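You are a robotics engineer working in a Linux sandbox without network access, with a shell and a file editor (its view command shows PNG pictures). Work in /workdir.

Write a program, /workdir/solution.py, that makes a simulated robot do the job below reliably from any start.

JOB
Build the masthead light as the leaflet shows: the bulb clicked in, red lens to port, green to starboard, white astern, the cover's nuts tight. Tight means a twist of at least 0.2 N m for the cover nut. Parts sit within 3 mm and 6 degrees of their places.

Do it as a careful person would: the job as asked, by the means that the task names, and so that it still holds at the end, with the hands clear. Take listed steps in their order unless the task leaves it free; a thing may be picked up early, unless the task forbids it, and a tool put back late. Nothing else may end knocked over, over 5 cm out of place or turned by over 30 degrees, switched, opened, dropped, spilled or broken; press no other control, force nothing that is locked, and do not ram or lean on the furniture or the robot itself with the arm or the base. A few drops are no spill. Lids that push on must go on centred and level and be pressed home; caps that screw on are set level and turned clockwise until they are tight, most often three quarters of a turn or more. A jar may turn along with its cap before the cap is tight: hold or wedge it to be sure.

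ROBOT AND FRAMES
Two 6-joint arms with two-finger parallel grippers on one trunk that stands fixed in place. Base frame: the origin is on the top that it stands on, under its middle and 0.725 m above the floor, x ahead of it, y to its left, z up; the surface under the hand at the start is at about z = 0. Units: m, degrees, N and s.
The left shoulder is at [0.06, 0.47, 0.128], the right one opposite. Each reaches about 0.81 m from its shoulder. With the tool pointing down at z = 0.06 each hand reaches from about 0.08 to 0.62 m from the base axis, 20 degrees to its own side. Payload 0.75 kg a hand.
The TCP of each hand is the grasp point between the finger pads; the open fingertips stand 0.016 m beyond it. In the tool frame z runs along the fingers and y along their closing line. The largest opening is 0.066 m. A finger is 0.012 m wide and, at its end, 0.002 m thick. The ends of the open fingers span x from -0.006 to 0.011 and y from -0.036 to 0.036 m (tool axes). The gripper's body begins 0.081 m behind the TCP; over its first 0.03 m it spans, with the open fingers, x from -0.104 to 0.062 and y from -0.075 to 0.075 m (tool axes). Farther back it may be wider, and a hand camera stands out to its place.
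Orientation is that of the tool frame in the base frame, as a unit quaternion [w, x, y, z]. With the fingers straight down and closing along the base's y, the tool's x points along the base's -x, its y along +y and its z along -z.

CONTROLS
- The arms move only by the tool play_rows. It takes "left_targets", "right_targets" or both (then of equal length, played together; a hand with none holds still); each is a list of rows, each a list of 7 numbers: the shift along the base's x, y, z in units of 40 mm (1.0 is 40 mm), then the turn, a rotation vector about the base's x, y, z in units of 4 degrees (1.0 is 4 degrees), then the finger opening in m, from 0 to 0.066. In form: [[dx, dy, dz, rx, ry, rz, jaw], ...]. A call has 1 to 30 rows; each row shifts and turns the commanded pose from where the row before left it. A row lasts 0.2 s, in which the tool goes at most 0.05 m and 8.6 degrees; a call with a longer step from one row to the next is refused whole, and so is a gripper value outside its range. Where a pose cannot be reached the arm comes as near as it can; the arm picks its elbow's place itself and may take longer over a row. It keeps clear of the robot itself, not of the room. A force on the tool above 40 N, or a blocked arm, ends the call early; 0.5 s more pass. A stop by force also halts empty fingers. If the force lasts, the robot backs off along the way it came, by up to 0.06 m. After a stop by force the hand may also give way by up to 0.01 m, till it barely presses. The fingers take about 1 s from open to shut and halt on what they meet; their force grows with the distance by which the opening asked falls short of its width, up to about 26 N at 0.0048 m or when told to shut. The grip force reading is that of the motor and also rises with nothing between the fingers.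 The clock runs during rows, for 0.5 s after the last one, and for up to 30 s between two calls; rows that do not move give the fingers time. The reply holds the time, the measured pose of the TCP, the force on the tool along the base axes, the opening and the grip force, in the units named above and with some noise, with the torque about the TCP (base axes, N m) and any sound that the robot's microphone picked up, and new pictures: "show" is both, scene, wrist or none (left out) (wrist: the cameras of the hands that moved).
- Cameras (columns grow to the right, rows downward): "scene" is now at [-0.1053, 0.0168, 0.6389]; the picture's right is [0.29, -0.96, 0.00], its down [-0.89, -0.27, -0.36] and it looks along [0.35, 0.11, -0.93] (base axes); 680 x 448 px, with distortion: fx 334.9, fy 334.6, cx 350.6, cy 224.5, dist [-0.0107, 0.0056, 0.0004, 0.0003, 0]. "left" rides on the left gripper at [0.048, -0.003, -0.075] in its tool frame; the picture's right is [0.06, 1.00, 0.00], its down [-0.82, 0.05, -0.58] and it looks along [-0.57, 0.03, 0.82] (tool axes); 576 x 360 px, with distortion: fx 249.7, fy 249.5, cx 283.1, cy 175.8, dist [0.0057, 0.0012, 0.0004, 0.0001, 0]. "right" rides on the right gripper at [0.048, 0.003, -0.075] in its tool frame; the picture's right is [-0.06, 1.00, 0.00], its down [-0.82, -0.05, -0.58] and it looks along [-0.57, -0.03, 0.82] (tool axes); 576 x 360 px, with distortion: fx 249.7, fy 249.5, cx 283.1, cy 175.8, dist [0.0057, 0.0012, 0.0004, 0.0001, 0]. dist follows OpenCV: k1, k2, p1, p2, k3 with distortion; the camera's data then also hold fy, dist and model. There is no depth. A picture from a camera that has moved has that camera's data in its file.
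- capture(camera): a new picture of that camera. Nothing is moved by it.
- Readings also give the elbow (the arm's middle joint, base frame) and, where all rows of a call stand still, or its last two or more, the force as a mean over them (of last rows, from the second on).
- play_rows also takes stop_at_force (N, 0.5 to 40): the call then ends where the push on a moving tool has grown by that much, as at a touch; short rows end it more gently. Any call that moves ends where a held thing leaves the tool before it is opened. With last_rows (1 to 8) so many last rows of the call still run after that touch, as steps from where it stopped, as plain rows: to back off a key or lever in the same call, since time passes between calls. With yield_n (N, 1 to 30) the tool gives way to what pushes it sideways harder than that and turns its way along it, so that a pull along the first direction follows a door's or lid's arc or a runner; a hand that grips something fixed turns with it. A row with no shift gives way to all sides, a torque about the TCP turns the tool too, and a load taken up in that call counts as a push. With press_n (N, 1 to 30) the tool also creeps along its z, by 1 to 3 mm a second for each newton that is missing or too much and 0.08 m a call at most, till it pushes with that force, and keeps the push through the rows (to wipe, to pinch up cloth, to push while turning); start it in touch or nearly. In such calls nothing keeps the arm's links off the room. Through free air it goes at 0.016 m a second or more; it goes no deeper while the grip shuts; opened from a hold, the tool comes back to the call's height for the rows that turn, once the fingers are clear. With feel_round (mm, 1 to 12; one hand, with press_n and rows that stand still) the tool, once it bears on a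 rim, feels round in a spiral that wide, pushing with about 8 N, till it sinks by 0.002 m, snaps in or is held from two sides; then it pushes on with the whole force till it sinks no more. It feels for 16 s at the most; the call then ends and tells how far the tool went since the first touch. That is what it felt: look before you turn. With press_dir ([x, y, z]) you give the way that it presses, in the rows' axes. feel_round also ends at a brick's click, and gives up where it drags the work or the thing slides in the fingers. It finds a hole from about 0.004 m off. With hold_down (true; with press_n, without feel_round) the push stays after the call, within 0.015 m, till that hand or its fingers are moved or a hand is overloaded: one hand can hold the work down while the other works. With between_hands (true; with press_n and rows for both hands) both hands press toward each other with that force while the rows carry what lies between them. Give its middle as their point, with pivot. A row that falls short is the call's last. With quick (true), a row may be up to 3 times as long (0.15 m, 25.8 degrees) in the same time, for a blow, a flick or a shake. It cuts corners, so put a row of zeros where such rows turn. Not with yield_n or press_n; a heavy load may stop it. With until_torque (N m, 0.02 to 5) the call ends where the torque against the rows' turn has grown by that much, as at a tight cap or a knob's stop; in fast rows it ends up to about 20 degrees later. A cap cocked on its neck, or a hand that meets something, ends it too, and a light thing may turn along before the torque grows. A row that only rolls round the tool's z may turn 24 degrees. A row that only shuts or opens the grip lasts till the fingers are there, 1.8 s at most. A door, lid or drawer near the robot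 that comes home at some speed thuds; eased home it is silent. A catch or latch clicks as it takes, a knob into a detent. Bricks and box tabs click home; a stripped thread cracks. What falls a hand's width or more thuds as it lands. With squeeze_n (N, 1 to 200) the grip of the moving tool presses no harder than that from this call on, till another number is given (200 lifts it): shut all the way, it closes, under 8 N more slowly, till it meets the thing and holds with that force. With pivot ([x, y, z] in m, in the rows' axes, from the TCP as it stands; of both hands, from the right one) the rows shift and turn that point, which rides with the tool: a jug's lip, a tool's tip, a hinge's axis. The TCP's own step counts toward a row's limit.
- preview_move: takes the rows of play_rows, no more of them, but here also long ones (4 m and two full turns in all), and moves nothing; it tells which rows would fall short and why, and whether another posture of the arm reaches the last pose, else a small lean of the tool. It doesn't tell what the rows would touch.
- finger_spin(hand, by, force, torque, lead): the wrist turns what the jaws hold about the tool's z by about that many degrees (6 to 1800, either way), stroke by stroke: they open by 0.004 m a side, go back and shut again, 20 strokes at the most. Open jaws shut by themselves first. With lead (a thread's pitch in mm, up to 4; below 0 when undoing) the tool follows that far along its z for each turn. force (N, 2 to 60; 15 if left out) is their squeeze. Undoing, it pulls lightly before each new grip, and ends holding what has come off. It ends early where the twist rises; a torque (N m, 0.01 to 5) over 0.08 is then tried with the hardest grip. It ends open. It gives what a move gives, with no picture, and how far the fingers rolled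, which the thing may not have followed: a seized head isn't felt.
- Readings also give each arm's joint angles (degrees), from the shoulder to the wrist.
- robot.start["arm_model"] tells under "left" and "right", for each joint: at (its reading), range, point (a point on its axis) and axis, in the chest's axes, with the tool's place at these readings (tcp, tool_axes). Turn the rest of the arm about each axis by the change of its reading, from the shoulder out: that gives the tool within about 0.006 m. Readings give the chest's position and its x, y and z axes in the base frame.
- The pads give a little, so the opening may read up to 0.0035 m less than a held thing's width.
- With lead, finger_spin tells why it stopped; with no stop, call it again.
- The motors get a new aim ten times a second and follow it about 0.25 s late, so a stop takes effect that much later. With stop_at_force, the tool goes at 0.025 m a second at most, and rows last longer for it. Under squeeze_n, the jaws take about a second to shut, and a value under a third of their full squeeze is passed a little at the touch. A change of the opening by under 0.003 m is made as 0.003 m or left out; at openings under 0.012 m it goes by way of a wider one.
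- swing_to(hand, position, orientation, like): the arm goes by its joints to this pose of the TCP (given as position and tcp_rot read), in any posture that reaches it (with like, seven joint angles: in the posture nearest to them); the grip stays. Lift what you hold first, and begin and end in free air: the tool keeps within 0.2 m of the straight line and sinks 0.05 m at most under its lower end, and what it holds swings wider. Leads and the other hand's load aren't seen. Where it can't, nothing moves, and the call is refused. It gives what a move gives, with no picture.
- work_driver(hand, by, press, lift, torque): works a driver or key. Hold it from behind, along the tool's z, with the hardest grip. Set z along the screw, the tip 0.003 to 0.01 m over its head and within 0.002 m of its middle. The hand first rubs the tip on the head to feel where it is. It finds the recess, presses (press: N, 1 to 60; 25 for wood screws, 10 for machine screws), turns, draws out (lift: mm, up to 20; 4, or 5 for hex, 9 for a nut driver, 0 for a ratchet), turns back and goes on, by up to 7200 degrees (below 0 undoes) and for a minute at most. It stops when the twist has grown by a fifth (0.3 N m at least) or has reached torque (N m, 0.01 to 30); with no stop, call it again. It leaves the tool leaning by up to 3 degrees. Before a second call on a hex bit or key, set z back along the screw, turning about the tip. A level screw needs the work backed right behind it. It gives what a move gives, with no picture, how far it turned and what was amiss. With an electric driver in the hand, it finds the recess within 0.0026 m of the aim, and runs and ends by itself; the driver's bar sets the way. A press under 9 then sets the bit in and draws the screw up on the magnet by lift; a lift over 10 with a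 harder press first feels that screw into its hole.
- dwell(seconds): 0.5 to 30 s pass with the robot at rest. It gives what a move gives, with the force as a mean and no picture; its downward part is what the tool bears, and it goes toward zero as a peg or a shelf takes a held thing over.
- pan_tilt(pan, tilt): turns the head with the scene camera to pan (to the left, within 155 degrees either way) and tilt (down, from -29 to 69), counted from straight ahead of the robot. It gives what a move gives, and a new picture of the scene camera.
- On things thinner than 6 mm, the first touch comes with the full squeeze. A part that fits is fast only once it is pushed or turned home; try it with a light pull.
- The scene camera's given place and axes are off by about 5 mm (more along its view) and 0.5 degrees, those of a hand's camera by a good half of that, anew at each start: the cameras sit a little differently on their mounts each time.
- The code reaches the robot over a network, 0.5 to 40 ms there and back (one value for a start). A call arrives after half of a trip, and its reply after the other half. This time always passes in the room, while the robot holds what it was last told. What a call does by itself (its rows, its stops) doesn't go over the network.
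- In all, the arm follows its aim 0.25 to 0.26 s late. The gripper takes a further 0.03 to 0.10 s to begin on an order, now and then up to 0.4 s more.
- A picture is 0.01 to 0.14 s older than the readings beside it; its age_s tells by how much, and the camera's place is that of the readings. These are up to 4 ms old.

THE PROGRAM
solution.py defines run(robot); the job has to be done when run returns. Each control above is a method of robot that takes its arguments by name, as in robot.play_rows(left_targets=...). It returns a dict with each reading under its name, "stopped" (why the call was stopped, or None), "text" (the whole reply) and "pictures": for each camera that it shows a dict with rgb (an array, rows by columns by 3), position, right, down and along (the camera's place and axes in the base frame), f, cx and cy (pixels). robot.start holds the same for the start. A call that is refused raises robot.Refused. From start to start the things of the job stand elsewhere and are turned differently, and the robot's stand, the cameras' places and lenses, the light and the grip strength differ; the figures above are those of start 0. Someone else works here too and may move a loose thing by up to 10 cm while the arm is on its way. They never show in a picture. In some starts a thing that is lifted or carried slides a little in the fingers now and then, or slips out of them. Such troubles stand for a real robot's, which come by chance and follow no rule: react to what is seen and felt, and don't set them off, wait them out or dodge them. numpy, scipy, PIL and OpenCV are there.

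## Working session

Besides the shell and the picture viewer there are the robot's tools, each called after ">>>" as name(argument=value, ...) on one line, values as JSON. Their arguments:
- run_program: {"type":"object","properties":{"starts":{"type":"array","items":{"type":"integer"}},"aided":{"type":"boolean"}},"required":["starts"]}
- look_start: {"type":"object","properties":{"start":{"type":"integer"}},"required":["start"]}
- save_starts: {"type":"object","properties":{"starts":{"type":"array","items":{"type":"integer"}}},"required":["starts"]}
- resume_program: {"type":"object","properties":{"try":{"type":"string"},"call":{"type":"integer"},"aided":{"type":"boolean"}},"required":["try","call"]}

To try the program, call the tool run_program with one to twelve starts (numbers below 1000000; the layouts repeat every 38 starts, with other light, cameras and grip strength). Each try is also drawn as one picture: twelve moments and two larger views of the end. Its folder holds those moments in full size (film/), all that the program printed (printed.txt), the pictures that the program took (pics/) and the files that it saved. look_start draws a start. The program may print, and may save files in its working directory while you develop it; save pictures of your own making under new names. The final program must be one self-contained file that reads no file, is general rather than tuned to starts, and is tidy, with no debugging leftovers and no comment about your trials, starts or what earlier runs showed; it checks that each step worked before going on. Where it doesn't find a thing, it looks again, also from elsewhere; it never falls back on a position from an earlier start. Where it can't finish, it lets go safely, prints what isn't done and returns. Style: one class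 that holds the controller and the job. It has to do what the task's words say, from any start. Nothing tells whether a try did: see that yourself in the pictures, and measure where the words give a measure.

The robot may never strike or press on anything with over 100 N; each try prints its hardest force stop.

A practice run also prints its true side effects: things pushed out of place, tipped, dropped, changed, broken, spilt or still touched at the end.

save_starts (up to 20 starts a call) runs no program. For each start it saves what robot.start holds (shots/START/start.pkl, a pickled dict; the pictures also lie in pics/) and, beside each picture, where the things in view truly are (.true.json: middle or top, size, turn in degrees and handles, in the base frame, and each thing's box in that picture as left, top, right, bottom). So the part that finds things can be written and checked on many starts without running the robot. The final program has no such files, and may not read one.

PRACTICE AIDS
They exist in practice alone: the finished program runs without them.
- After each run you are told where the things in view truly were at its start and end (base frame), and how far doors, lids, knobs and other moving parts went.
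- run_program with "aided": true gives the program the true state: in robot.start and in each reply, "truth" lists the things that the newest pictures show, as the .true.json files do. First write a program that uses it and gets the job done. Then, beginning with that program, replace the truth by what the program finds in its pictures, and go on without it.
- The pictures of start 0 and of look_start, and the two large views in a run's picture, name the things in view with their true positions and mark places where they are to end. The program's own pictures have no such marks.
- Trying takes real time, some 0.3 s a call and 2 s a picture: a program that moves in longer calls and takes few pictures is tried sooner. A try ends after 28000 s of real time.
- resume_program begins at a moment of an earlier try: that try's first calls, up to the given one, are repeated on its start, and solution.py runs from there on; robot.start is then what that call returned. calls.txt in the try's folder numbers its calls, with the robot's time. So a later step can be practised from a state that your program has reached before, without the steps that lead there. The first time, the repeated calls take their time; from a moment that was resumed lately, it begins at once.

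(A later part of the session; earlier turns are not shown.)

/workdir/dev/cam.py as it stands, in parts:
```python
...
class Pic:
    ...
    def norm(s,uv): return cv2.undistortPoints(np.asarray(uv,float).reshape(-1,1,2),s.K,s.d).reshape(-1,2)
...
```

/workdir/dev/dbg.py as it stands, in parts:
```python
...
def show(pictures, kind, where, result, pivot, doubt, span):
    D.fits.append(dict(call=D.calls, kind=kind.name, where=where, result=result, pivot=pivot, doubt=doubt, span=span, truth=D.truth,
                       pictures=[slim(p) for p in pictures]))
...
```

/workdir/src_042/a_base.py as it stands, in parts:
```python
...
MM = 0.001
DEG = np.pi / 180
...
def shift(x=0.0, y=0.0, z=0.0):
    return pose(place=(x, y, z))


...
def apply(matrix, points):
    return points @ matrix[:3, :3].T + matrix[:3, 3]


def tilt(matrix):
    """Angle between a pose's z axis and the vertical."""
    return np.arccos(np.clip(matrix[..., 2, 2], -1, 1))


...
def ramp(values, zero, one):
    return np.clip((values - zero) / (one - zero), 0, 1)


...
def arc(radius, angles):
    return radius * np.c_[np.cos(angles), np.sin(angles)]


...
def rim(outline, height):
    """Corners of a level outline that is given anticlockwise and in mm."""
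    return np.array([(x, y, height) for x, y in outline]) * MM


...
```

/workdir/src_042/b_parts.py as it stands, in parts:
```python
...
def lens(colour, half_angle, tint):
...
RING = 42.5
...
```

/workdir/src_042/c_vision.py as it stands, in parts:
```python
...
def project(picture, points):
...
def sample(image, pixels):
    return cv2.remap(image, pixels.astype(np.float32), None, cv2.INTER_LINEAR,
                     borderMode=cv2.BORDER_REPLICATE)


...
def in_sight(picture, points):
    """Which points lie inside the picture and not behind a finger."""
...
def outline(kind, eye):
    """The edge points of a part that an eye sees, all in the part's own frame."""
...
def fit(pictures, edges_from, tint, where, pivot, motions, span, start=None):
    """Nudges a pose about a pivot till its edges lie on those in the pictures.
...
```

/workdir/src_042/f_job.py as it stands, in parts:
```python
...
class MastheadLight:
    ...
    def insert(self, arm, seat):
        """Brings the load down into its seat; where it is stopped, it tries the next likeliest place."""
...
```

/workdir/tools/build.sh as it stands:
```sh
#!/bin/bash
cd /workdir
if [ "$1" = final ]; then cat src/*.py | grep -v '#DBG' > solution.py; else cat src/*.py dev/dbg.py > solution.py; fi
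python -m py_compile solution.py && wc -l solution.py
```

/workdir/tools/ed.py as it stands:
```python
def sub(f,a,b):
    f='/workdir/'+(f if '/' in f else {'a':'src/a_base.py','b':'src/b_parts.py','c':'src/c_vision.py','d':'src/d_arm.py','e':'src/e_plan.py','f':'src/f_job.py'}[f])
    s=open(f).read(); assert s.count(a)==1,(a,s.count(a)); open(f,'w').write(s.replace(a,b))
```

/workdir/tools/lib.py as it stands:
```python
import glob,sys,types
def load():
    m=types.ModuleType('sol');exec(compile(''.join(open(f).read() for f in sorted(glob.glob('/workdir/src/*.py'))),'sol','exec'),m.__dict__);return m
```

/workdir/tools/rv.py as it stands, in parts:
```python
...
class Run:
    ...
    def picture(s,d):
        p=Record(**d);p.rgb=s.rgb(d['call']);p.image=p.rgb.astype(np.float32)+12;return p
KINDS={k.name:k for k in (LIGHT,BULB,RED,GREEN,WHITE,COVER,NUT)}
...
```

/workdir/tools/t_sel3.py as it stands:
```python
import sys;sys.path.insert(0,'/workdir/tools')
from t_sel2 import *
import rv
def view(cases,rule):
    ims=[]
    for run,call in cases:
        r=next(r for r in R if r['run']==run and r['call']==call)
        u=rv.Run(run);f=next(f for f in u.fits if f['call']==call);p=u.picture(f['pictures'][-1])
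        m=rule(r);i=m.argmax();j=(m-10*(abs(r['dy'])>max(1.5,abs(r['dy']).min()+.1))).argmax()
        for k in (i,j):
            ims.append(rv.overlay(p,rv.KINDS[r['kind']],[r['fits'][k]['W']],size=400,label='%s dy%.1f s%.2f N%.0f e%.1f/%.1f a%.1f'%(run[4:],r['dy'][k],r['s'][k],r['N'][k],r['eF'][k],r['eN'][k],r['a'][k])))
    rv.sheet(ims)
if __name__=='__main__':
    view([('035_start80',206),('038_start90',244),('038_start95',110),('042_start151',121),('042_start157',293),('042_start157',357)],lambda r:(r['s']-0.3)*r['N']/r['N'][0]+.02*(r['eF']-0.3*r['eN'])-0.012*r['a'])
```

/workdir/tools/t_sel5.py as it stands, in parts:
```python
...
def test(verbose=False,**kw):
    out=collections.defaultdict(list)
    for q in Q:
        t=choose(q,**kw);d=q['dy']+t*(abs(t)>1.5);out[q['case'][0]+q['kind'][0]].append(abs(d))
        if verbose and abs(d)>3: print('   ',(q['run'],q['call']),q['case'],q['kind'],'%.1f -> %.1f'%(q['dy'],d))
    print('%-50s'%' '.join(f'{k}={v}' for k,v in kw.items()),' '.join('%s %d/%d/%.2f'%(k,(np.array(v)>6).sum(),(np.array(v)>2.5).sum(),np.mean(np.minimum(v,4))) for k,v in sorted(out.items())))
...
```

View /workdir/view/m.png

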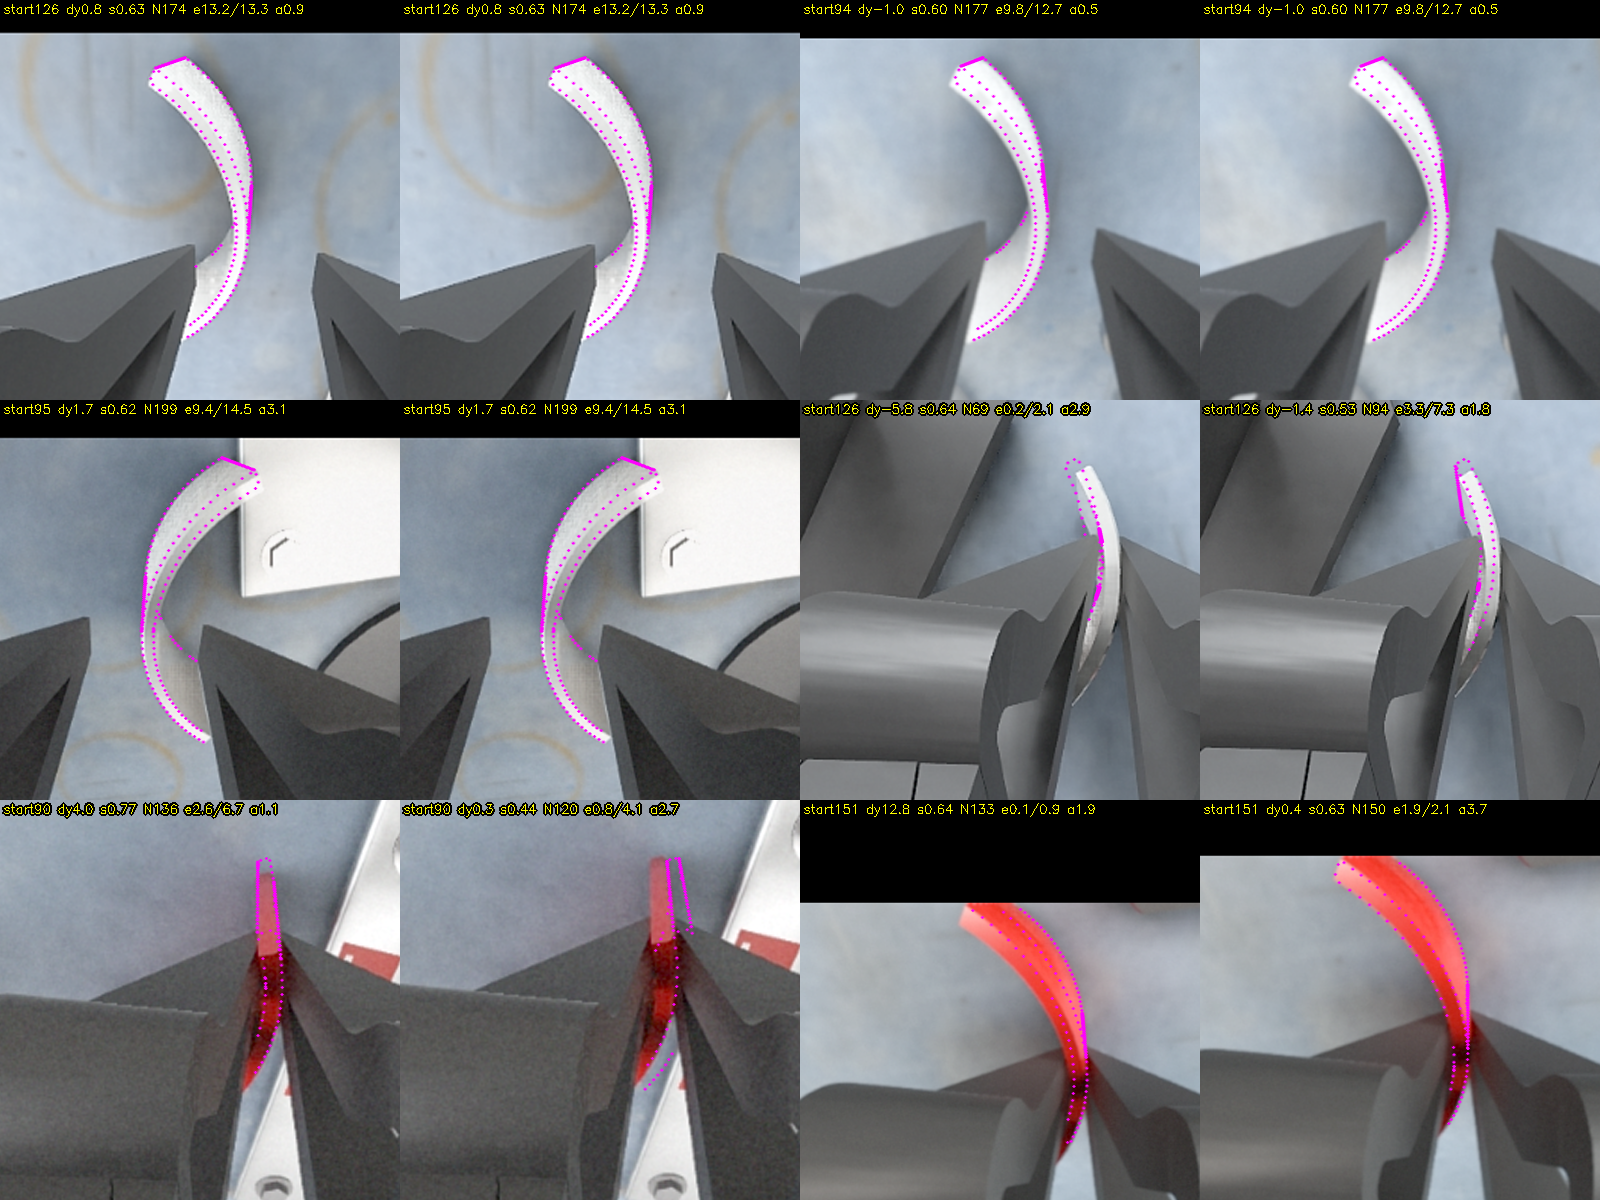

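```bash
cd /workdir; cat > tools/t_sel4.py <<'EOF'
"""caches colour jumps along the brim for every fit"""
import sys;sys.path.insert(0,'/workdir/tools')
from t_sel2 import *
from rv import *
out=[];u=None
for r in R:
    if not u or not u.dir.endswith(r['run']): u=Run(r['run'])
    f=next(f for f in u.fits if f['call']==r['call'] and np.allclose(f['where'],r['where']))
    half=60.7 if 'white' in r['kind'] else 49.3
    o={}
    ps=[u.picture(d) for d in f['pictures']]
    for step in (3,4,5):
        ring=rim(arc(RING,np.linspace(-half-step/2,half+step/2,round(2*half/step)+2)*DEG)-(RING,0),49.5)
        pts=np.array([apply(x['W'],ring) for x in r['fits']]);J=[]
        for p in ps:
            seen=in_sight(p,pts);J.append(norm(np.diff(sample(p.image,project(p,pts)),axis=1),axis=2)*(seen[:,1:]&seen[:,:-1]))
        o[step]=np.array(J)
    out.append(o)
pickle.dump(out,open('/tmp/prof.pkl','wb'))
EOF
python tools/t_sel4.py; cat > /tmp/a.py <<'EOF'
import sys;sys.path.insert(0,'tools')
from t_sel2 import *
from itertools import product
for r,o in zip(R,pickle.load(open('/tmp/prof.pkl','rb'))): r['J']=o
def brim(r,step,lo,hi,inner):
    j=np.clip((r['J'][step]-lo)/(hi-lo),0,1)
    return (j[...,0]+j[...,-1]-inner*j[...,1:-1].max(-1)).mean(0)
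G=[r for r in R if r['s'].max()>.4]
def loss(rule):
    d=abs(np.array([r['dy'][np.argmax(rule(r))] for r in G]));return (d>6).sum(),(d>2.5).sum(),np.minimum(d,8).mean()
if __name__=='__main__':
  res=[]
  for step,(lo,hi),inner in product((3,4,5),((15,50),(25,60),(30,100)),(0,.5,1,2)):
    for r in G: r['b']=brim(r,step,lo,hi,inner)
    for t,w,c in product((None,.3),(.05,.1,.2),(.012,.025)):
        res.append((loss(lambda r:(r['s'] if t is None else (r['s']-t)*r['N']/r['N'][0])+w*r['b']-c*r['a']),step,lo,hi,inner,t,w,c))
  print(loss(lambda r:r['s']-.012*r['a']))
  for x in sorted(res,key=lambda x:x[0][2])[:14]+sorted([x for x in res if x[5] is None],key=lambda x:x[0][2])[:8]: print('%d %d %.3f'%x[0],x[1:])
EOF
time python /tmp/a.py
```

```text
(np.int64(26), np.int64(67), np.float64(0.8647128530534972))
11 26 0.729 (3, 15, 50, 1, 0.3, 0.1, 0.025)
10 28 0.729 (3, 15, 50, 0.5, 0.3, 0.1, 0.025)
10 29 0.732 (3, 15, 50, 0.5, None, 0.1, 0.025)
11 26 0.732 (4, 25, 60, 1, 0.3, 0.05, 0.025)
11 27 0.732 (4, 25, 60, 2, 0.3, 0.05, 0.025)
11 27 0.732 (3, 25, 60, 2, 0.3, 0.05, 0.025)
10 27 0.732 (3, 15, 50, 1, None, 0.1, 0.012)
10 29 0.733 (3, 25, 60, 0.5, None, 0.1, 0.012)
12 26 0.733 (3, 15, 50, 2, 0.3, 0.1, 0.025)
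10 29 0.733 (4, 30, 100, 2, 0.3, 0.05, 0.012)
10 29 0.734 (3, 15, 50, 1, 0.3, 0.05, 0.025)
12 25 0.734 (3, 15, 50, 2, None, 0.1, 0.025)
11 29 0.734 (3, 25, 60, 1, 0.3, 0.05, 0.025)
12 26 0.734 (4, 25, 60, 1, 0.3, 0.1, 0.025)
10 29 0.732 (3, 15, 50, 0.5, None, 0.1, 0.025)
10 27 0.732 (3, 15, 50, 1, None, 0.1, 0.012)
10 29 0.733 (3, 25, 60, 0.5, None, 0.1, 0.012)
12 25 0.734 (3, 15, 50, 2, None, 0.1, 0.025)
12 27 0.735 (3, 25, 60, 1, None, 0.1, 0.025)
12 30 0.735 (3, 30, 100, 1, None, 0.1, 0.025)
12 27 0.735 (3, 25, 60, 1, None, 0.1, 0.012)
12 30 0.735 (3, 30, 100, 1, None, 0.1, 0.012)
real	0m5.195s
user	0m5.153s
sys	0m0.140s
```

```bash
cd /workdir; cat > /tmp/b.py <<'EOF'
import sys;sys.path.insert(0,'/tmp')
from a import *
test('x',lambda r:r['s']+.1*brim(r,3,15,50,.7)-.018*r['a'],True)
test('x',lambda r:(r['s']-.3)*r['N']/r['N'][0]+.1*brim(r,3,15,50,.7)-.025*r['a'],True)
EOF
python /tmp/b.py
```

```text
    038_start126 218 hand white lens -5.8 0.59 best possible 0.6
    038_start126 224 hand white lens -11.5 0.68 best possible 0.1
    038_start89 128 hand red lens 3.2 0.78 best possible 0.0
    038_start90 136 table red lens 3.0 0.70 best possible 3.0
    038_start90 144 hand red lens 4.0 0.77 best possible 0.3
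    038_start90 150 hand red lens 4.8 0.74 best possible 0.7
    038_start93 223 hand green lens -3.1 0.85 best possible 0.3
    038_start95 110 table red lens -9.1 0.60 best possible 1.1
    038_start95 110 table red lens -6.7 0.64 best possible 1.7
    038_start95 233 table white lens 8.0 0.55 best possible 1.5
    039_start103 201 table white lens 27.4 0.50 best possible 3.0
    040_start104 122 hand red lens -3.0 0.69 best possible 0.0
    040_start104 189 hand green lens -3.1 0.66 best possible 0.2
    040_start107 153 table green lens 4.2 0.67 best possible 0.1
    041_start133 109 table red lens -3.1 0.63 best possible 2.3
    041_start133 255 table white lens 20.2 0.57 best possible 0.5
    041_start133 269 hand white lens 15.9 0.65 best possible 1.2
    041_start151 222 table white lens -4.8 0.58 best possible 3.0
    042_start151 135 hand red lens 13.3 0.69 best possible 8.3
    042_start157 268 table white lens -23.5 0.56 best possible 17.4
    042_start157 309 hand white lens -4.0 0.71 best possible 0.1
    042_start157 392 table white lens -29.7 0.48 best possible 3.9
x                      hg 0/2/0.59 hr 1/8/0.70 hw 2/5/0.81 sg 0/0/0.48 sr 0/0/0.82 sw 0/0/0.92 tg 0/1/0.57 tr 2/5/0.62 tw 5/6/0.86 tilt 0.76
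    038_start126 218 hand white lens -5.8 0.59 best possible 0.6
    038_start90 136 table red lens 5.4 0.59 best possible 3.0
    038_start90 144 hand red lens 4.0 0.77 best possible 0.3
    038_start90 150 hand red lens 4.7 0.74 best possible 0.7
    038_start95 110 table red lens -9.1 0.60 best possible 1.1
    038_start95 110 table red lens -6.7 0.64 best possible 1.7
    038_start95 233 table white lens 8.0 0.55 best possible 1.5
    039_start100 227 hand white lens -3.0 0.78 best possible 0.3
    039_start103 201 table white lens 27.4 0.50 best possible 3.0
    040_start104 122 hand red lens -3.0 0.69 best possible 0.0
    040_start104 189 hand green lens -3.1 0.66 best possible 0.2
    040_start107 153 table green lens 4.2 0.67 best possible 0.1
    041_start133 109 table red lens -3.1 0.63 best possible 2.3
    041_start133 255 table white lens 20.2 0.57 best possible 0.5
    041_start133 269 hand white lens 15.9 0.65 best possible 1.2
    041_start142 280 hand white lens -7.2 0.71 best possible 0.5
    041_start151 222 table white lens -4.0 0.58 best possible 0.9
    041_start151 222 table white lens -4.8 0.58 best possible 3.0
    042_start151 135 hand red lens 12.2 0.69 best possible 8.3
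    042_start157 268 table white lens -23.5 0.56 best possible 17.4
    042_start157 309 hand white lens -7.0 0.72 best possible 0.1
    042_start157 392 table white lens -29.7 0.48 best possible 3.9
x                      hg 0/1/0.58 hr 1/7/0.67 hw 3/6/0.81 sg 0/0/0.48 sr 0/0/0.82 sw 0/0/0.89 tg 0/1/0.57 tr 2/5/0.62 tw 5/7/0.87 tilt 0.75
```

```bash
cd /workdir; cat > /tmp/e.py <<'EOF'
import sys;sys.path.insert(0,'/workdir/tools')
from ed import sub
sub('c','''def measure(pictures, kind, where, pivot, doubt, span=4):
''','''def ends_agree(picture, ridge):
    """How well a lens's ends are placed: along its ridge the colour should jump there and nowhere between."""
    seen = in_sight(picture, ridge)
    colours = sample(picture.image, project(picture, ridge)[None])[0]
    jumps = ramp(norm(np.diff(colours, axis=0), axis=1), 15, 50) * (seen[1:] & seen[:-1])
    return jumps[0] + jumps[-1] - 0.7 * jumps[1:-1].max()


def measure(pictures, kind, where, pivot, doubt, span=4):
''')
sub('c','''    starts = [None] + [size * step for step in np.eye(len(motions))[large] for size in (-2.6, -1.3, 1.3, 2.6)]
    if kind.axis:
        starts += [side * size * np.eye(len(motions))[-1] for size in (3.7, 4.8, 5.9, 7) for side in (-1, 1)]
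    fits = [fit(pictures, lambda eye: outline(kind, eye), kind.tint, where, pivot, motions, span, start)
            for start in starts]
    if 'D' in globals(): show(pictures, kind, where, max(fits, key=lambda result: result[1] - 0.012 * norm(result[2]))[:2], pivot, doubt, span)  #DBG
    return max(fits, key=lambda result: result[1] - 0.012 * norm(result[2]))[:2]
''','''    steps = np.eye(len(motions))

    def attempt(start):
        found, support, amounts = fit(pictures, lambda eye: outline(kind, eye), kind.tint, where, pivot, motions,
                                      span, start)
        ends = np.mean([ends_agree(picture, apply(found, kind.ridge)) for picture in pictures]) if kind.axis else 0
        return Record(pose=found, support=support, amounts=amounts, merit=support + 0.1 * ends - 0.012 * norm(amounts))

    starts = [0 * steps[0]] + [size * step for step in steps[large] for size in (-2.6, -1.3, 1.3, 2.6)]
    best = max(map(attempt, starts), key=lambda result: result.merit)
    if kind.axis:
        starts = best.amounts + np.outer(np.linspace(-7, 7, 14), steps[-1])
        best = max(best, *map(attempt, starts), key=lambda result: result.merit)
    if 'D' in globals(): show(pictures, kind, where, (best.pose, best.support), pivot, doubt, span)  #DBG
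    return best.pose, best.support
''')
sub('c','''def fit(pictures, edges_from, tint, where, pivot, motions, span, start=None):''','''def fit(pictures, edges_from, tint, where, pivot, motions, span, amounts):''')
sub('c','''    the likely gaps in pixels, start how much of each motion to begin with. Returns the
''','''    the likely gaps in pixels, amounts how much of each motion to begin with. Returns the
''')
sub('c','''    amounts = np.zeros(len(motions)) if start is None else start
''','')
sub('b','''#   axis     x of the upright axis round which its wall curves
''','''#   axis     x of the upright axis round which a lens curves
#   ridge    points along the top of a lens, the outermost just beyond its ends
''')
sub('b','''    places = [shift(-RING''','''    ridge = rim(arc(RING, np.linspace(-1, 1, round(half_angle / 1.5) + 2) * (half_angle + 1.5) * DEG) - (RING, 0), 49.5)
    places = [shift(-RING''')
sub('b','''        berth=0.005, axis=-RING * MM, tint=[tint], solids=wall, rims=whole, walls=[whole] * 2, rests=[np.eye(4)],
''','''        berth=0.005, axis=-RING * MM, ridge=ridge, rests=[np.eye(4)],
        tint=[tint], solids=wall, rims=whole, walls=[whole] * 2,
''')
EOF
python /tmp/e.py; cat > tools/t_lens.py <<'EOF'
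"""replays all lens measurements against the truth"""
import sys;sys.path.insert(0,'/workdir/tools')
from rv import *
import collections
from multiprocessing import Pool
cv2.setNumThreads(1)
def go(nm):
    r=Run(nm);res=[]
    for f in r.fits:
        k=KINDS[f['kind']]
        c=[t for t in f['truth'] if t['name']==k.name]
        if 'lens' not in k.name or not c: continue
        W,s=S.measure([r.picture(p) for p in f['pictures']],k,f['where'],f['pivot'],f['doubt'])
        dy=lambda W:(np.arctan2(W[1,0],W[0,0])/DEG-c[0]['yaw']+180)%360-180
        res.append((nm,f['call'],('h' if f['pictures'][0].get('width',1)<0.01 else 's' if f['where'][2,3]>.03 else 't')+k.name[0],s,dy(W),f['result'][1],dy(f['result'][0]),tilt(W)/DEG-c[0]['tilt'],tilt(f['result'][0])/DEG-c[0]['tilt']))
    return res
if __name__=='__main__':
    names=[os.path.basename(os.path.dirname(f)) for f in sorted(glob.glob('/workdir/runs/0*/dbg.pkl')) if os.path.basename(os.path.dirname(f))[:3]>='035']
    res=sum(Pool(2).map(go,names,1),[]);pickle.dump(res,open('/tmp/lens.pkl','wb'))
    for k in sorted({x[2] for x in res}):
        v=abs(np.array([x[3:] for x in res if x[2]==k and max(x[3],x[5])>.4]))
        print(k,len(v),'new',(v[:,1]>6).sum(),(v[:,1]>2.5).sum(),'%.2f'%np.minimum(v[:,1],4).mean(),np.percentile(v[:,0],(0,5,50)),'old',(v[:,3]>6).sum(),(v[:,3]>2.5).sum(),'%.2f'%np.minimum(v[:,3],4).mean(),np.percentile(v[:,2],(0,5,50)),'tilt',v[:,4:].mean(0))
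    for x in res:
        if abs(x[4])>3 and x[3]>.4: print(x[:3],np.array(x[3:]))
EOF
export OMP_NUM_THREADS=1 OPENBLAS_NUM_THREADS=1; time python tools/t_lens.py
```

```text
Still running in the background as job /tmp/bash_jobs.1000/7329ad0d2398 (pid 13061).
```

```bash
cat /tmp/bash_jobs.1000/7329ad0d2398/std*
```

```text
real	10m0.707s
user	19m19.833s
sys	0m6.490s
hg 212 new 0 1 0.57 [0.56 0.61 0.8 ] old 1 12 0.74 [0.55 0.6  0.8 ] tilt [0.69 0.71]
hr 214 new 2 10 0.73 [0.59 0.64 0.74] old 2 12 0.79 [0.62 0.65 0.74] tilt [0.79 0.83]
hw 220 new 3 5 0.81 [0.55 0.68 0.82] old 8 16 0.96 [0.55 0.68 0.82] tilt [0.79 0.76]
sg 48 new 0 0 0.49 [0.66 0.77 0.83] old 0 0 0.48 [0.66 0.77 0.84] tilt [0. 0.]
sr 48 new 0 0 0.80 [0.65 0.66 0.71] old 0 0 0.82 [0.62 0.66 0.7 ] tilt [0. 0.]
sw 48 new 0 0 0.91 [0.48 0.55 0.62] old 0 2 1.06 [0.54 0.55 0.62] tilt [0. 0.]
tg 200 new 0 0 0.56 [0.46 0.57 0.7 ] old 0 2 0.56 [0.46 0.57 0.7 ] tilt [0. 0.]
tr 236 new 1 6 0.62 [0.5  0.65 0.74] old 4 9 0.68 [0.58 0.65 0.74] tilt [0. 0.]
tw 248 new 6 7 0.86 [0.48 0.52 0.63] old 11 14 0.98 [0.41 0.53 0.63] tilt [0. 0.]
('038_start126', 218, 'hw') [ 0.59 -5.75  0.64 -5.8   1.78 -0.38]
('038_start126', 224, 'hw') [  0.68 -10.12   0.74  -8.53  -1.58   0.35]
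('038_start89', 128, 'hr') [ 0.78  3.18  0.78  3.18 -0.71 -0.71]
('038_start90', 136, 'tr') [0.7  3.03 0.7  3.03 0.   0.  ]
('038_start90', 144, 'hr') [0.77 3.96 0.77 3.96 0.22 0.22]
('038_start90', 150, 'hr') [0.74 4.75 0.74 4.76 0.95 0.98]
('038_start95', 110, 'tr') [ 0.6  -9.05  0.64 -6.67  0.    0.  ]
('038_start95', 233, 'tw') [ 0.55  8.03  0.59 13.78  0.    0.  ]
('038_start95', 250, 'tw') [0.56 8.46 0.62 1.66 0.   0.  ]
('039_start103', 201, 'tw') [ 0.5  27.4   0.5  27.23  0.    0.  ]
('040_start104', 189, 'hg') [ 0.66 -3.05  0.65 -1.61 -0.09  1.98]
('041_start109', 241, 'hw') [ 0.75 11.85  0.75 11.85 -1.6  -1.6 ]
('041_start133', 109, 'tr') [ 0.63 -3.15  0.63 -3.15  0.    0.  ]
('041_start133', 255, 'tw') [ 0.57 20.23  0.57 20.23  0.    0.  ]
('041_start151', 222, 'tw') [ 0.58 -4.8   0.58 -4.76  0.    0.  ]
('042_start151', 128, 'hr') [ 0.64 22.27  0.64 12.76  3.59  3.56]
('042_start151', 135, 'hr') [ 0.69 12.93  0.69 13.29 -3.71 -3.71]
('042_start157', 268, 'tw') [  0.5  -22.74   0.56 -23.4    0.     0.  ]
('042_start157', 309, 'hw') [ 0.74 -9.41  0.72 -3.72 -0.84 -3.46]
('042_start157', 392, 'tw') [  0.48 -29.69   0.48 -29.69   0.     0.  ]
```

```bash
cd /workdir; cat > /tmp/b.py <<'EOF'
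import sys;sys.path.insert(0,'/tmp')
from a import *
from t_sel3 import view
C=[('041_start109',241),('042_start157',309),('041_start133',255),('039_start103',201),('042_start151',135),('042_start157',268)]
view(C,lambda r:r['s']+.1*brim(r,3,15,50,.7)-.012*r['a'])
for r in R:
    if (r['run'],r['call']) in C:
        m=r['s']+.1*brim(r,3,15,50,.7)-.012*r['a'];print(r['run'],r['call'],[(round(r['dy'][i],1),round(r['s'][i],2),round(float(brim(r,3,15,50,.7)[i]),2),round(r['a'][i],1),int(r['N'][i])) for i in np.argsort(-m)[:4]].__repr__().replace('np.float64',''))
EOF
python /tmp/b.py; grep -n "^ 23[0-9]\|^ 24[0-9]" runs/041_start109/trace.txt | cut -c1-200
```

```text
039_start103 201 [((27.4), (0.5), -0.39, (0.6), 182), ((27.2), (0.5), -0.51, (0.6), 182), ((27.2), (0.5), -0.53, (0.5), 182), ((34.5), (0.51), -0.7, (2.0), 180)]
039_start103 201 [((1.5), (0.69), 1.3, (0.1), 251), ((1.4), (0.68), 1.3, (0.1), 251), ((1.3), (0.66), 1.3, (0.1), 251), ((0.6), (0.61), 1.3, (0.4), 253)]
041_start109 241 [((11.9), (0.75), 0.3, (3.1), 176), ((-0.5), (0.71), 0.48, (1.4), 173), ((0.2), (0.69), 0.54, (0.9), 174), ((0.2), (0.69), 0.54, (0.9), 174)]
041_start133 255 [((20.2), (0.57), 0.0, (0.5), 162), ((20.2), (0.57), 0.0, (0.5), 162), ((20.2), (0.56), 0.0, (0.5), 162), ((20.2), (0.56), 0.0, (0.5), 162)]
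041_start133 255 [((1.2), (0.61), -0.01, (0.2), 199), ((1.2), (0.61), -0.03, (0.2), 199), ((1.2), (0.61), -0.03, (0.2), 199), ((1.2), (0.61), -0.04, (0.2), 199)]
042_start151 135 [((9.6), (0.69), -0.34, (0.7), 131), ((13.3), (0.69), -0.45, (0.4), 130), ((12.2), (0.69), -0.43, (0.3), 132), ((13.3), (0.69), -0.45, (0.4), 130)]
042_start157 268 [((-23.5), (0.56), -0.04, (0.8), 172), ((-23.4), (0.56), -0.06, (0.8), 172), ((-22.9), (0.5), 0.0, (1.1), 201), ((-22.9), (0.49), 0.0, (1.1), 200)]
042_start157 268 [((2.2), (0.5), 0.97, (2.4), 200), ((2.2), (0.5), 0.94, (2.4), 200), ((2.2), (0.5), 0.94, (2.4), 200), ((2.2), (0.5), 0.94, (2.4), 200)]
042_start157 309 [((-4.0), (0.71), -0.09, (1.5), 107), ((-7.0), (0.72), -0.12, (1.6), 110), ((-4.1), (0.71), -0.1, (1.5), 107), ((-3.7), (0.72), -0.19, (1.6), 107)]
110: 234   337 settle [2.5, 1.0, 1.1, 1.1, 1.1, 1.1, 1.1, 1.1, 1.1] [ 0.99  0.54 -0.11 -0.22  0.63  0.06] sag [0.02 0.13 0.41]
111: 234   337   entry [0. 0.] T [296, 49, 88] y179.0 t2 foot 0.062
112: 235   338   lower [-1.25 -0.61 12.    0.55 -0.94 -0.08] want 9.0 [0.5, -3.0, 3.5] 
113: 236   338   lower [-0.9  -0.58  6.72  0.54 -0.16 -0.19] want 6.0 [-2.9, 3.0, 1.5] 
114: 237   339   lower [-1.05 -0.76  3.54  0.95 -0.22  0.31] want 3.0 [0.7, -2.8, 3.1] 
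115: 238   340   lower [-1.29 -0.82  1.9   0.97 -0.54  0.08] want 0.0 [2.5, -6.4, 3.0] 
116: 239   341   lower [-1.37 -1.03  0.36  0.8  -0.38  0.18] want -3.0 [-1.3, 1.5, 7.1] 
117: 240   342   lower [-1.61 -0.78 -0.18  0.66 -0.86  0.28] want -6.0 [0.1, -2.3, 14.5] 
118: 240   342   bears [-1.61 -0.78 -0.18] want -6.0 [0.1, -2.3, 14.5] T [296, 49, 75] y180.0 t2 foot 0.05
119: 241   342 load support 0.75 0.75 [  8.38  -0.28  -0.19  -0.87  -0.02 -12.21] (286.9 37.6 50.8 y-168.1 t0.4) T [296, 49, 75] y180.0 t2 foot 0.05
120: 245   347 settle [0.5] [-0.39 -0.31 -0.07 -0.    0.16  0.  ] sag [0.03 0.08 0.49]
```

View /workdir/view/m.png

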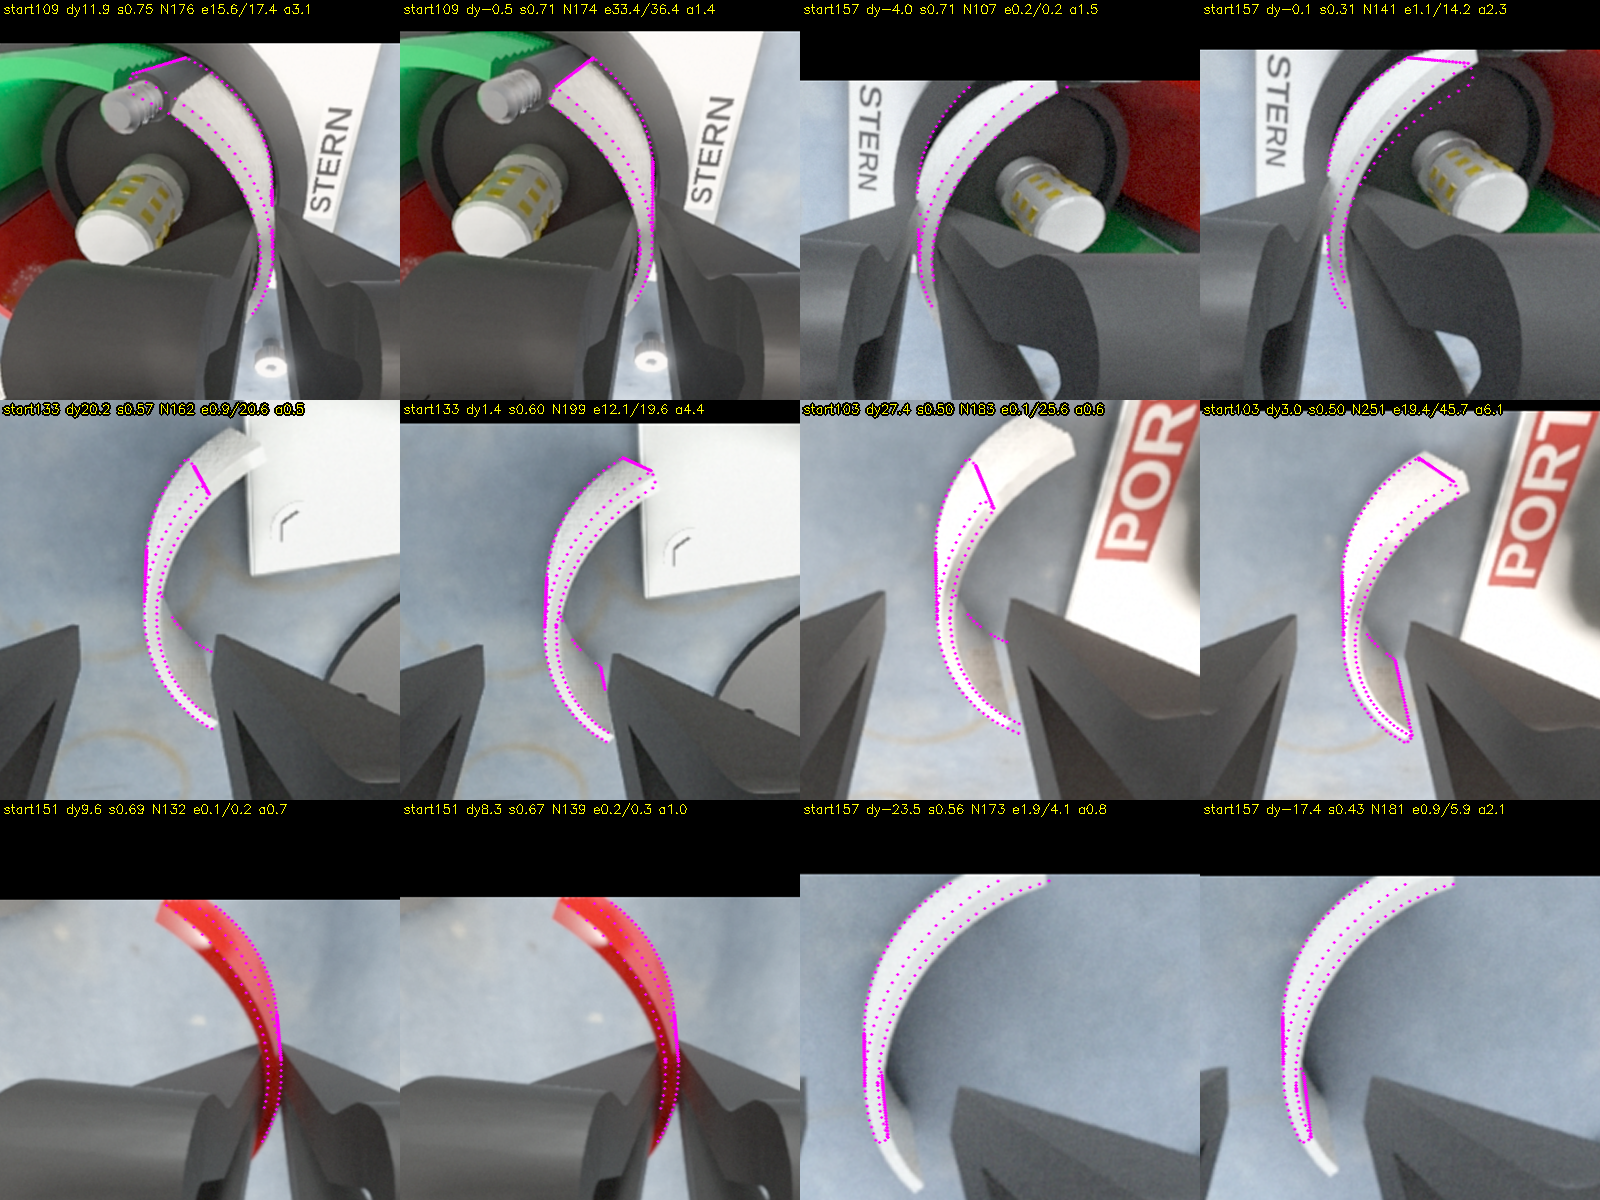

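```bash
cd /workdir; cat > /tmp/e.py <<'EOF'
import sys;sys.path.insert(0,'/workdir/tools')
from ed import sub
sub('c','''def ends_agree(picture, ridge):
    """How well a lens's ends are placed: along its ridge the colour should jump there and nowhere between."""
    seen = in_sight(picture, ridge)
    colours = sample(picture.image, project(picture, ridge)[None])[0]
    jumps = ramp(norm(np.diff(colours, axis=0), axis=1), 15, 50) * (seen[1:] & seen[:-1])
    return jumps[0] + jumps[-1] - 0.7 * jumps[1:-1].max()
''','''def ends_bonus(picture, kind, where):
    """Merit of a lens's ends: along its ridge, the colour should jump there and nowhere between."""
    if not kind.axis:
        return 0.0
    ridge = apply(where, kind.ridge)
    seen = in_sight(picture, ridge)
    colours = sample(picture.image, project(picture, ridge)[None])[0]
    jumps = ramp(norm(np.diff(colours, axis=0), axis=1), 15, 50) * (seen[1:] & seen[:-1])
    return 0.1 * (jumps[0] + jumps[-1]) - 0.07 * jumps[1:-1].max()
''')
sub('c','''        ends = np.mean([ends_agree(picture, apply(found, kind.ridge)) for picture in pictures]) if kind.axis else 0
        return Record(pose=found, support=support, amounts=amounts, merit=support + 0.1 * ends - 0.012 * norm(amounts))
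''','''        bonus = np.mean([ends_bonus(picture, kind, found) for picture in pictures])
        return Record(pose=found, support=support, amounts=amounts, merit=support + bonus - 0.018 * norm(amounts))
''')
sub('c','''key=lambda entry: entry[1] + 0.2 * entry[2])''','''key=lambda entry: ends_bonus(picture, kind, entry[0]) + entry[1] + 0.2 * entry[2])''')
EOF
python /tmp/e.py; tools/build.sh; grep -v '#DBG' src/*.py -h | awk 'length>120'
```

```text
1529 solution.py
```

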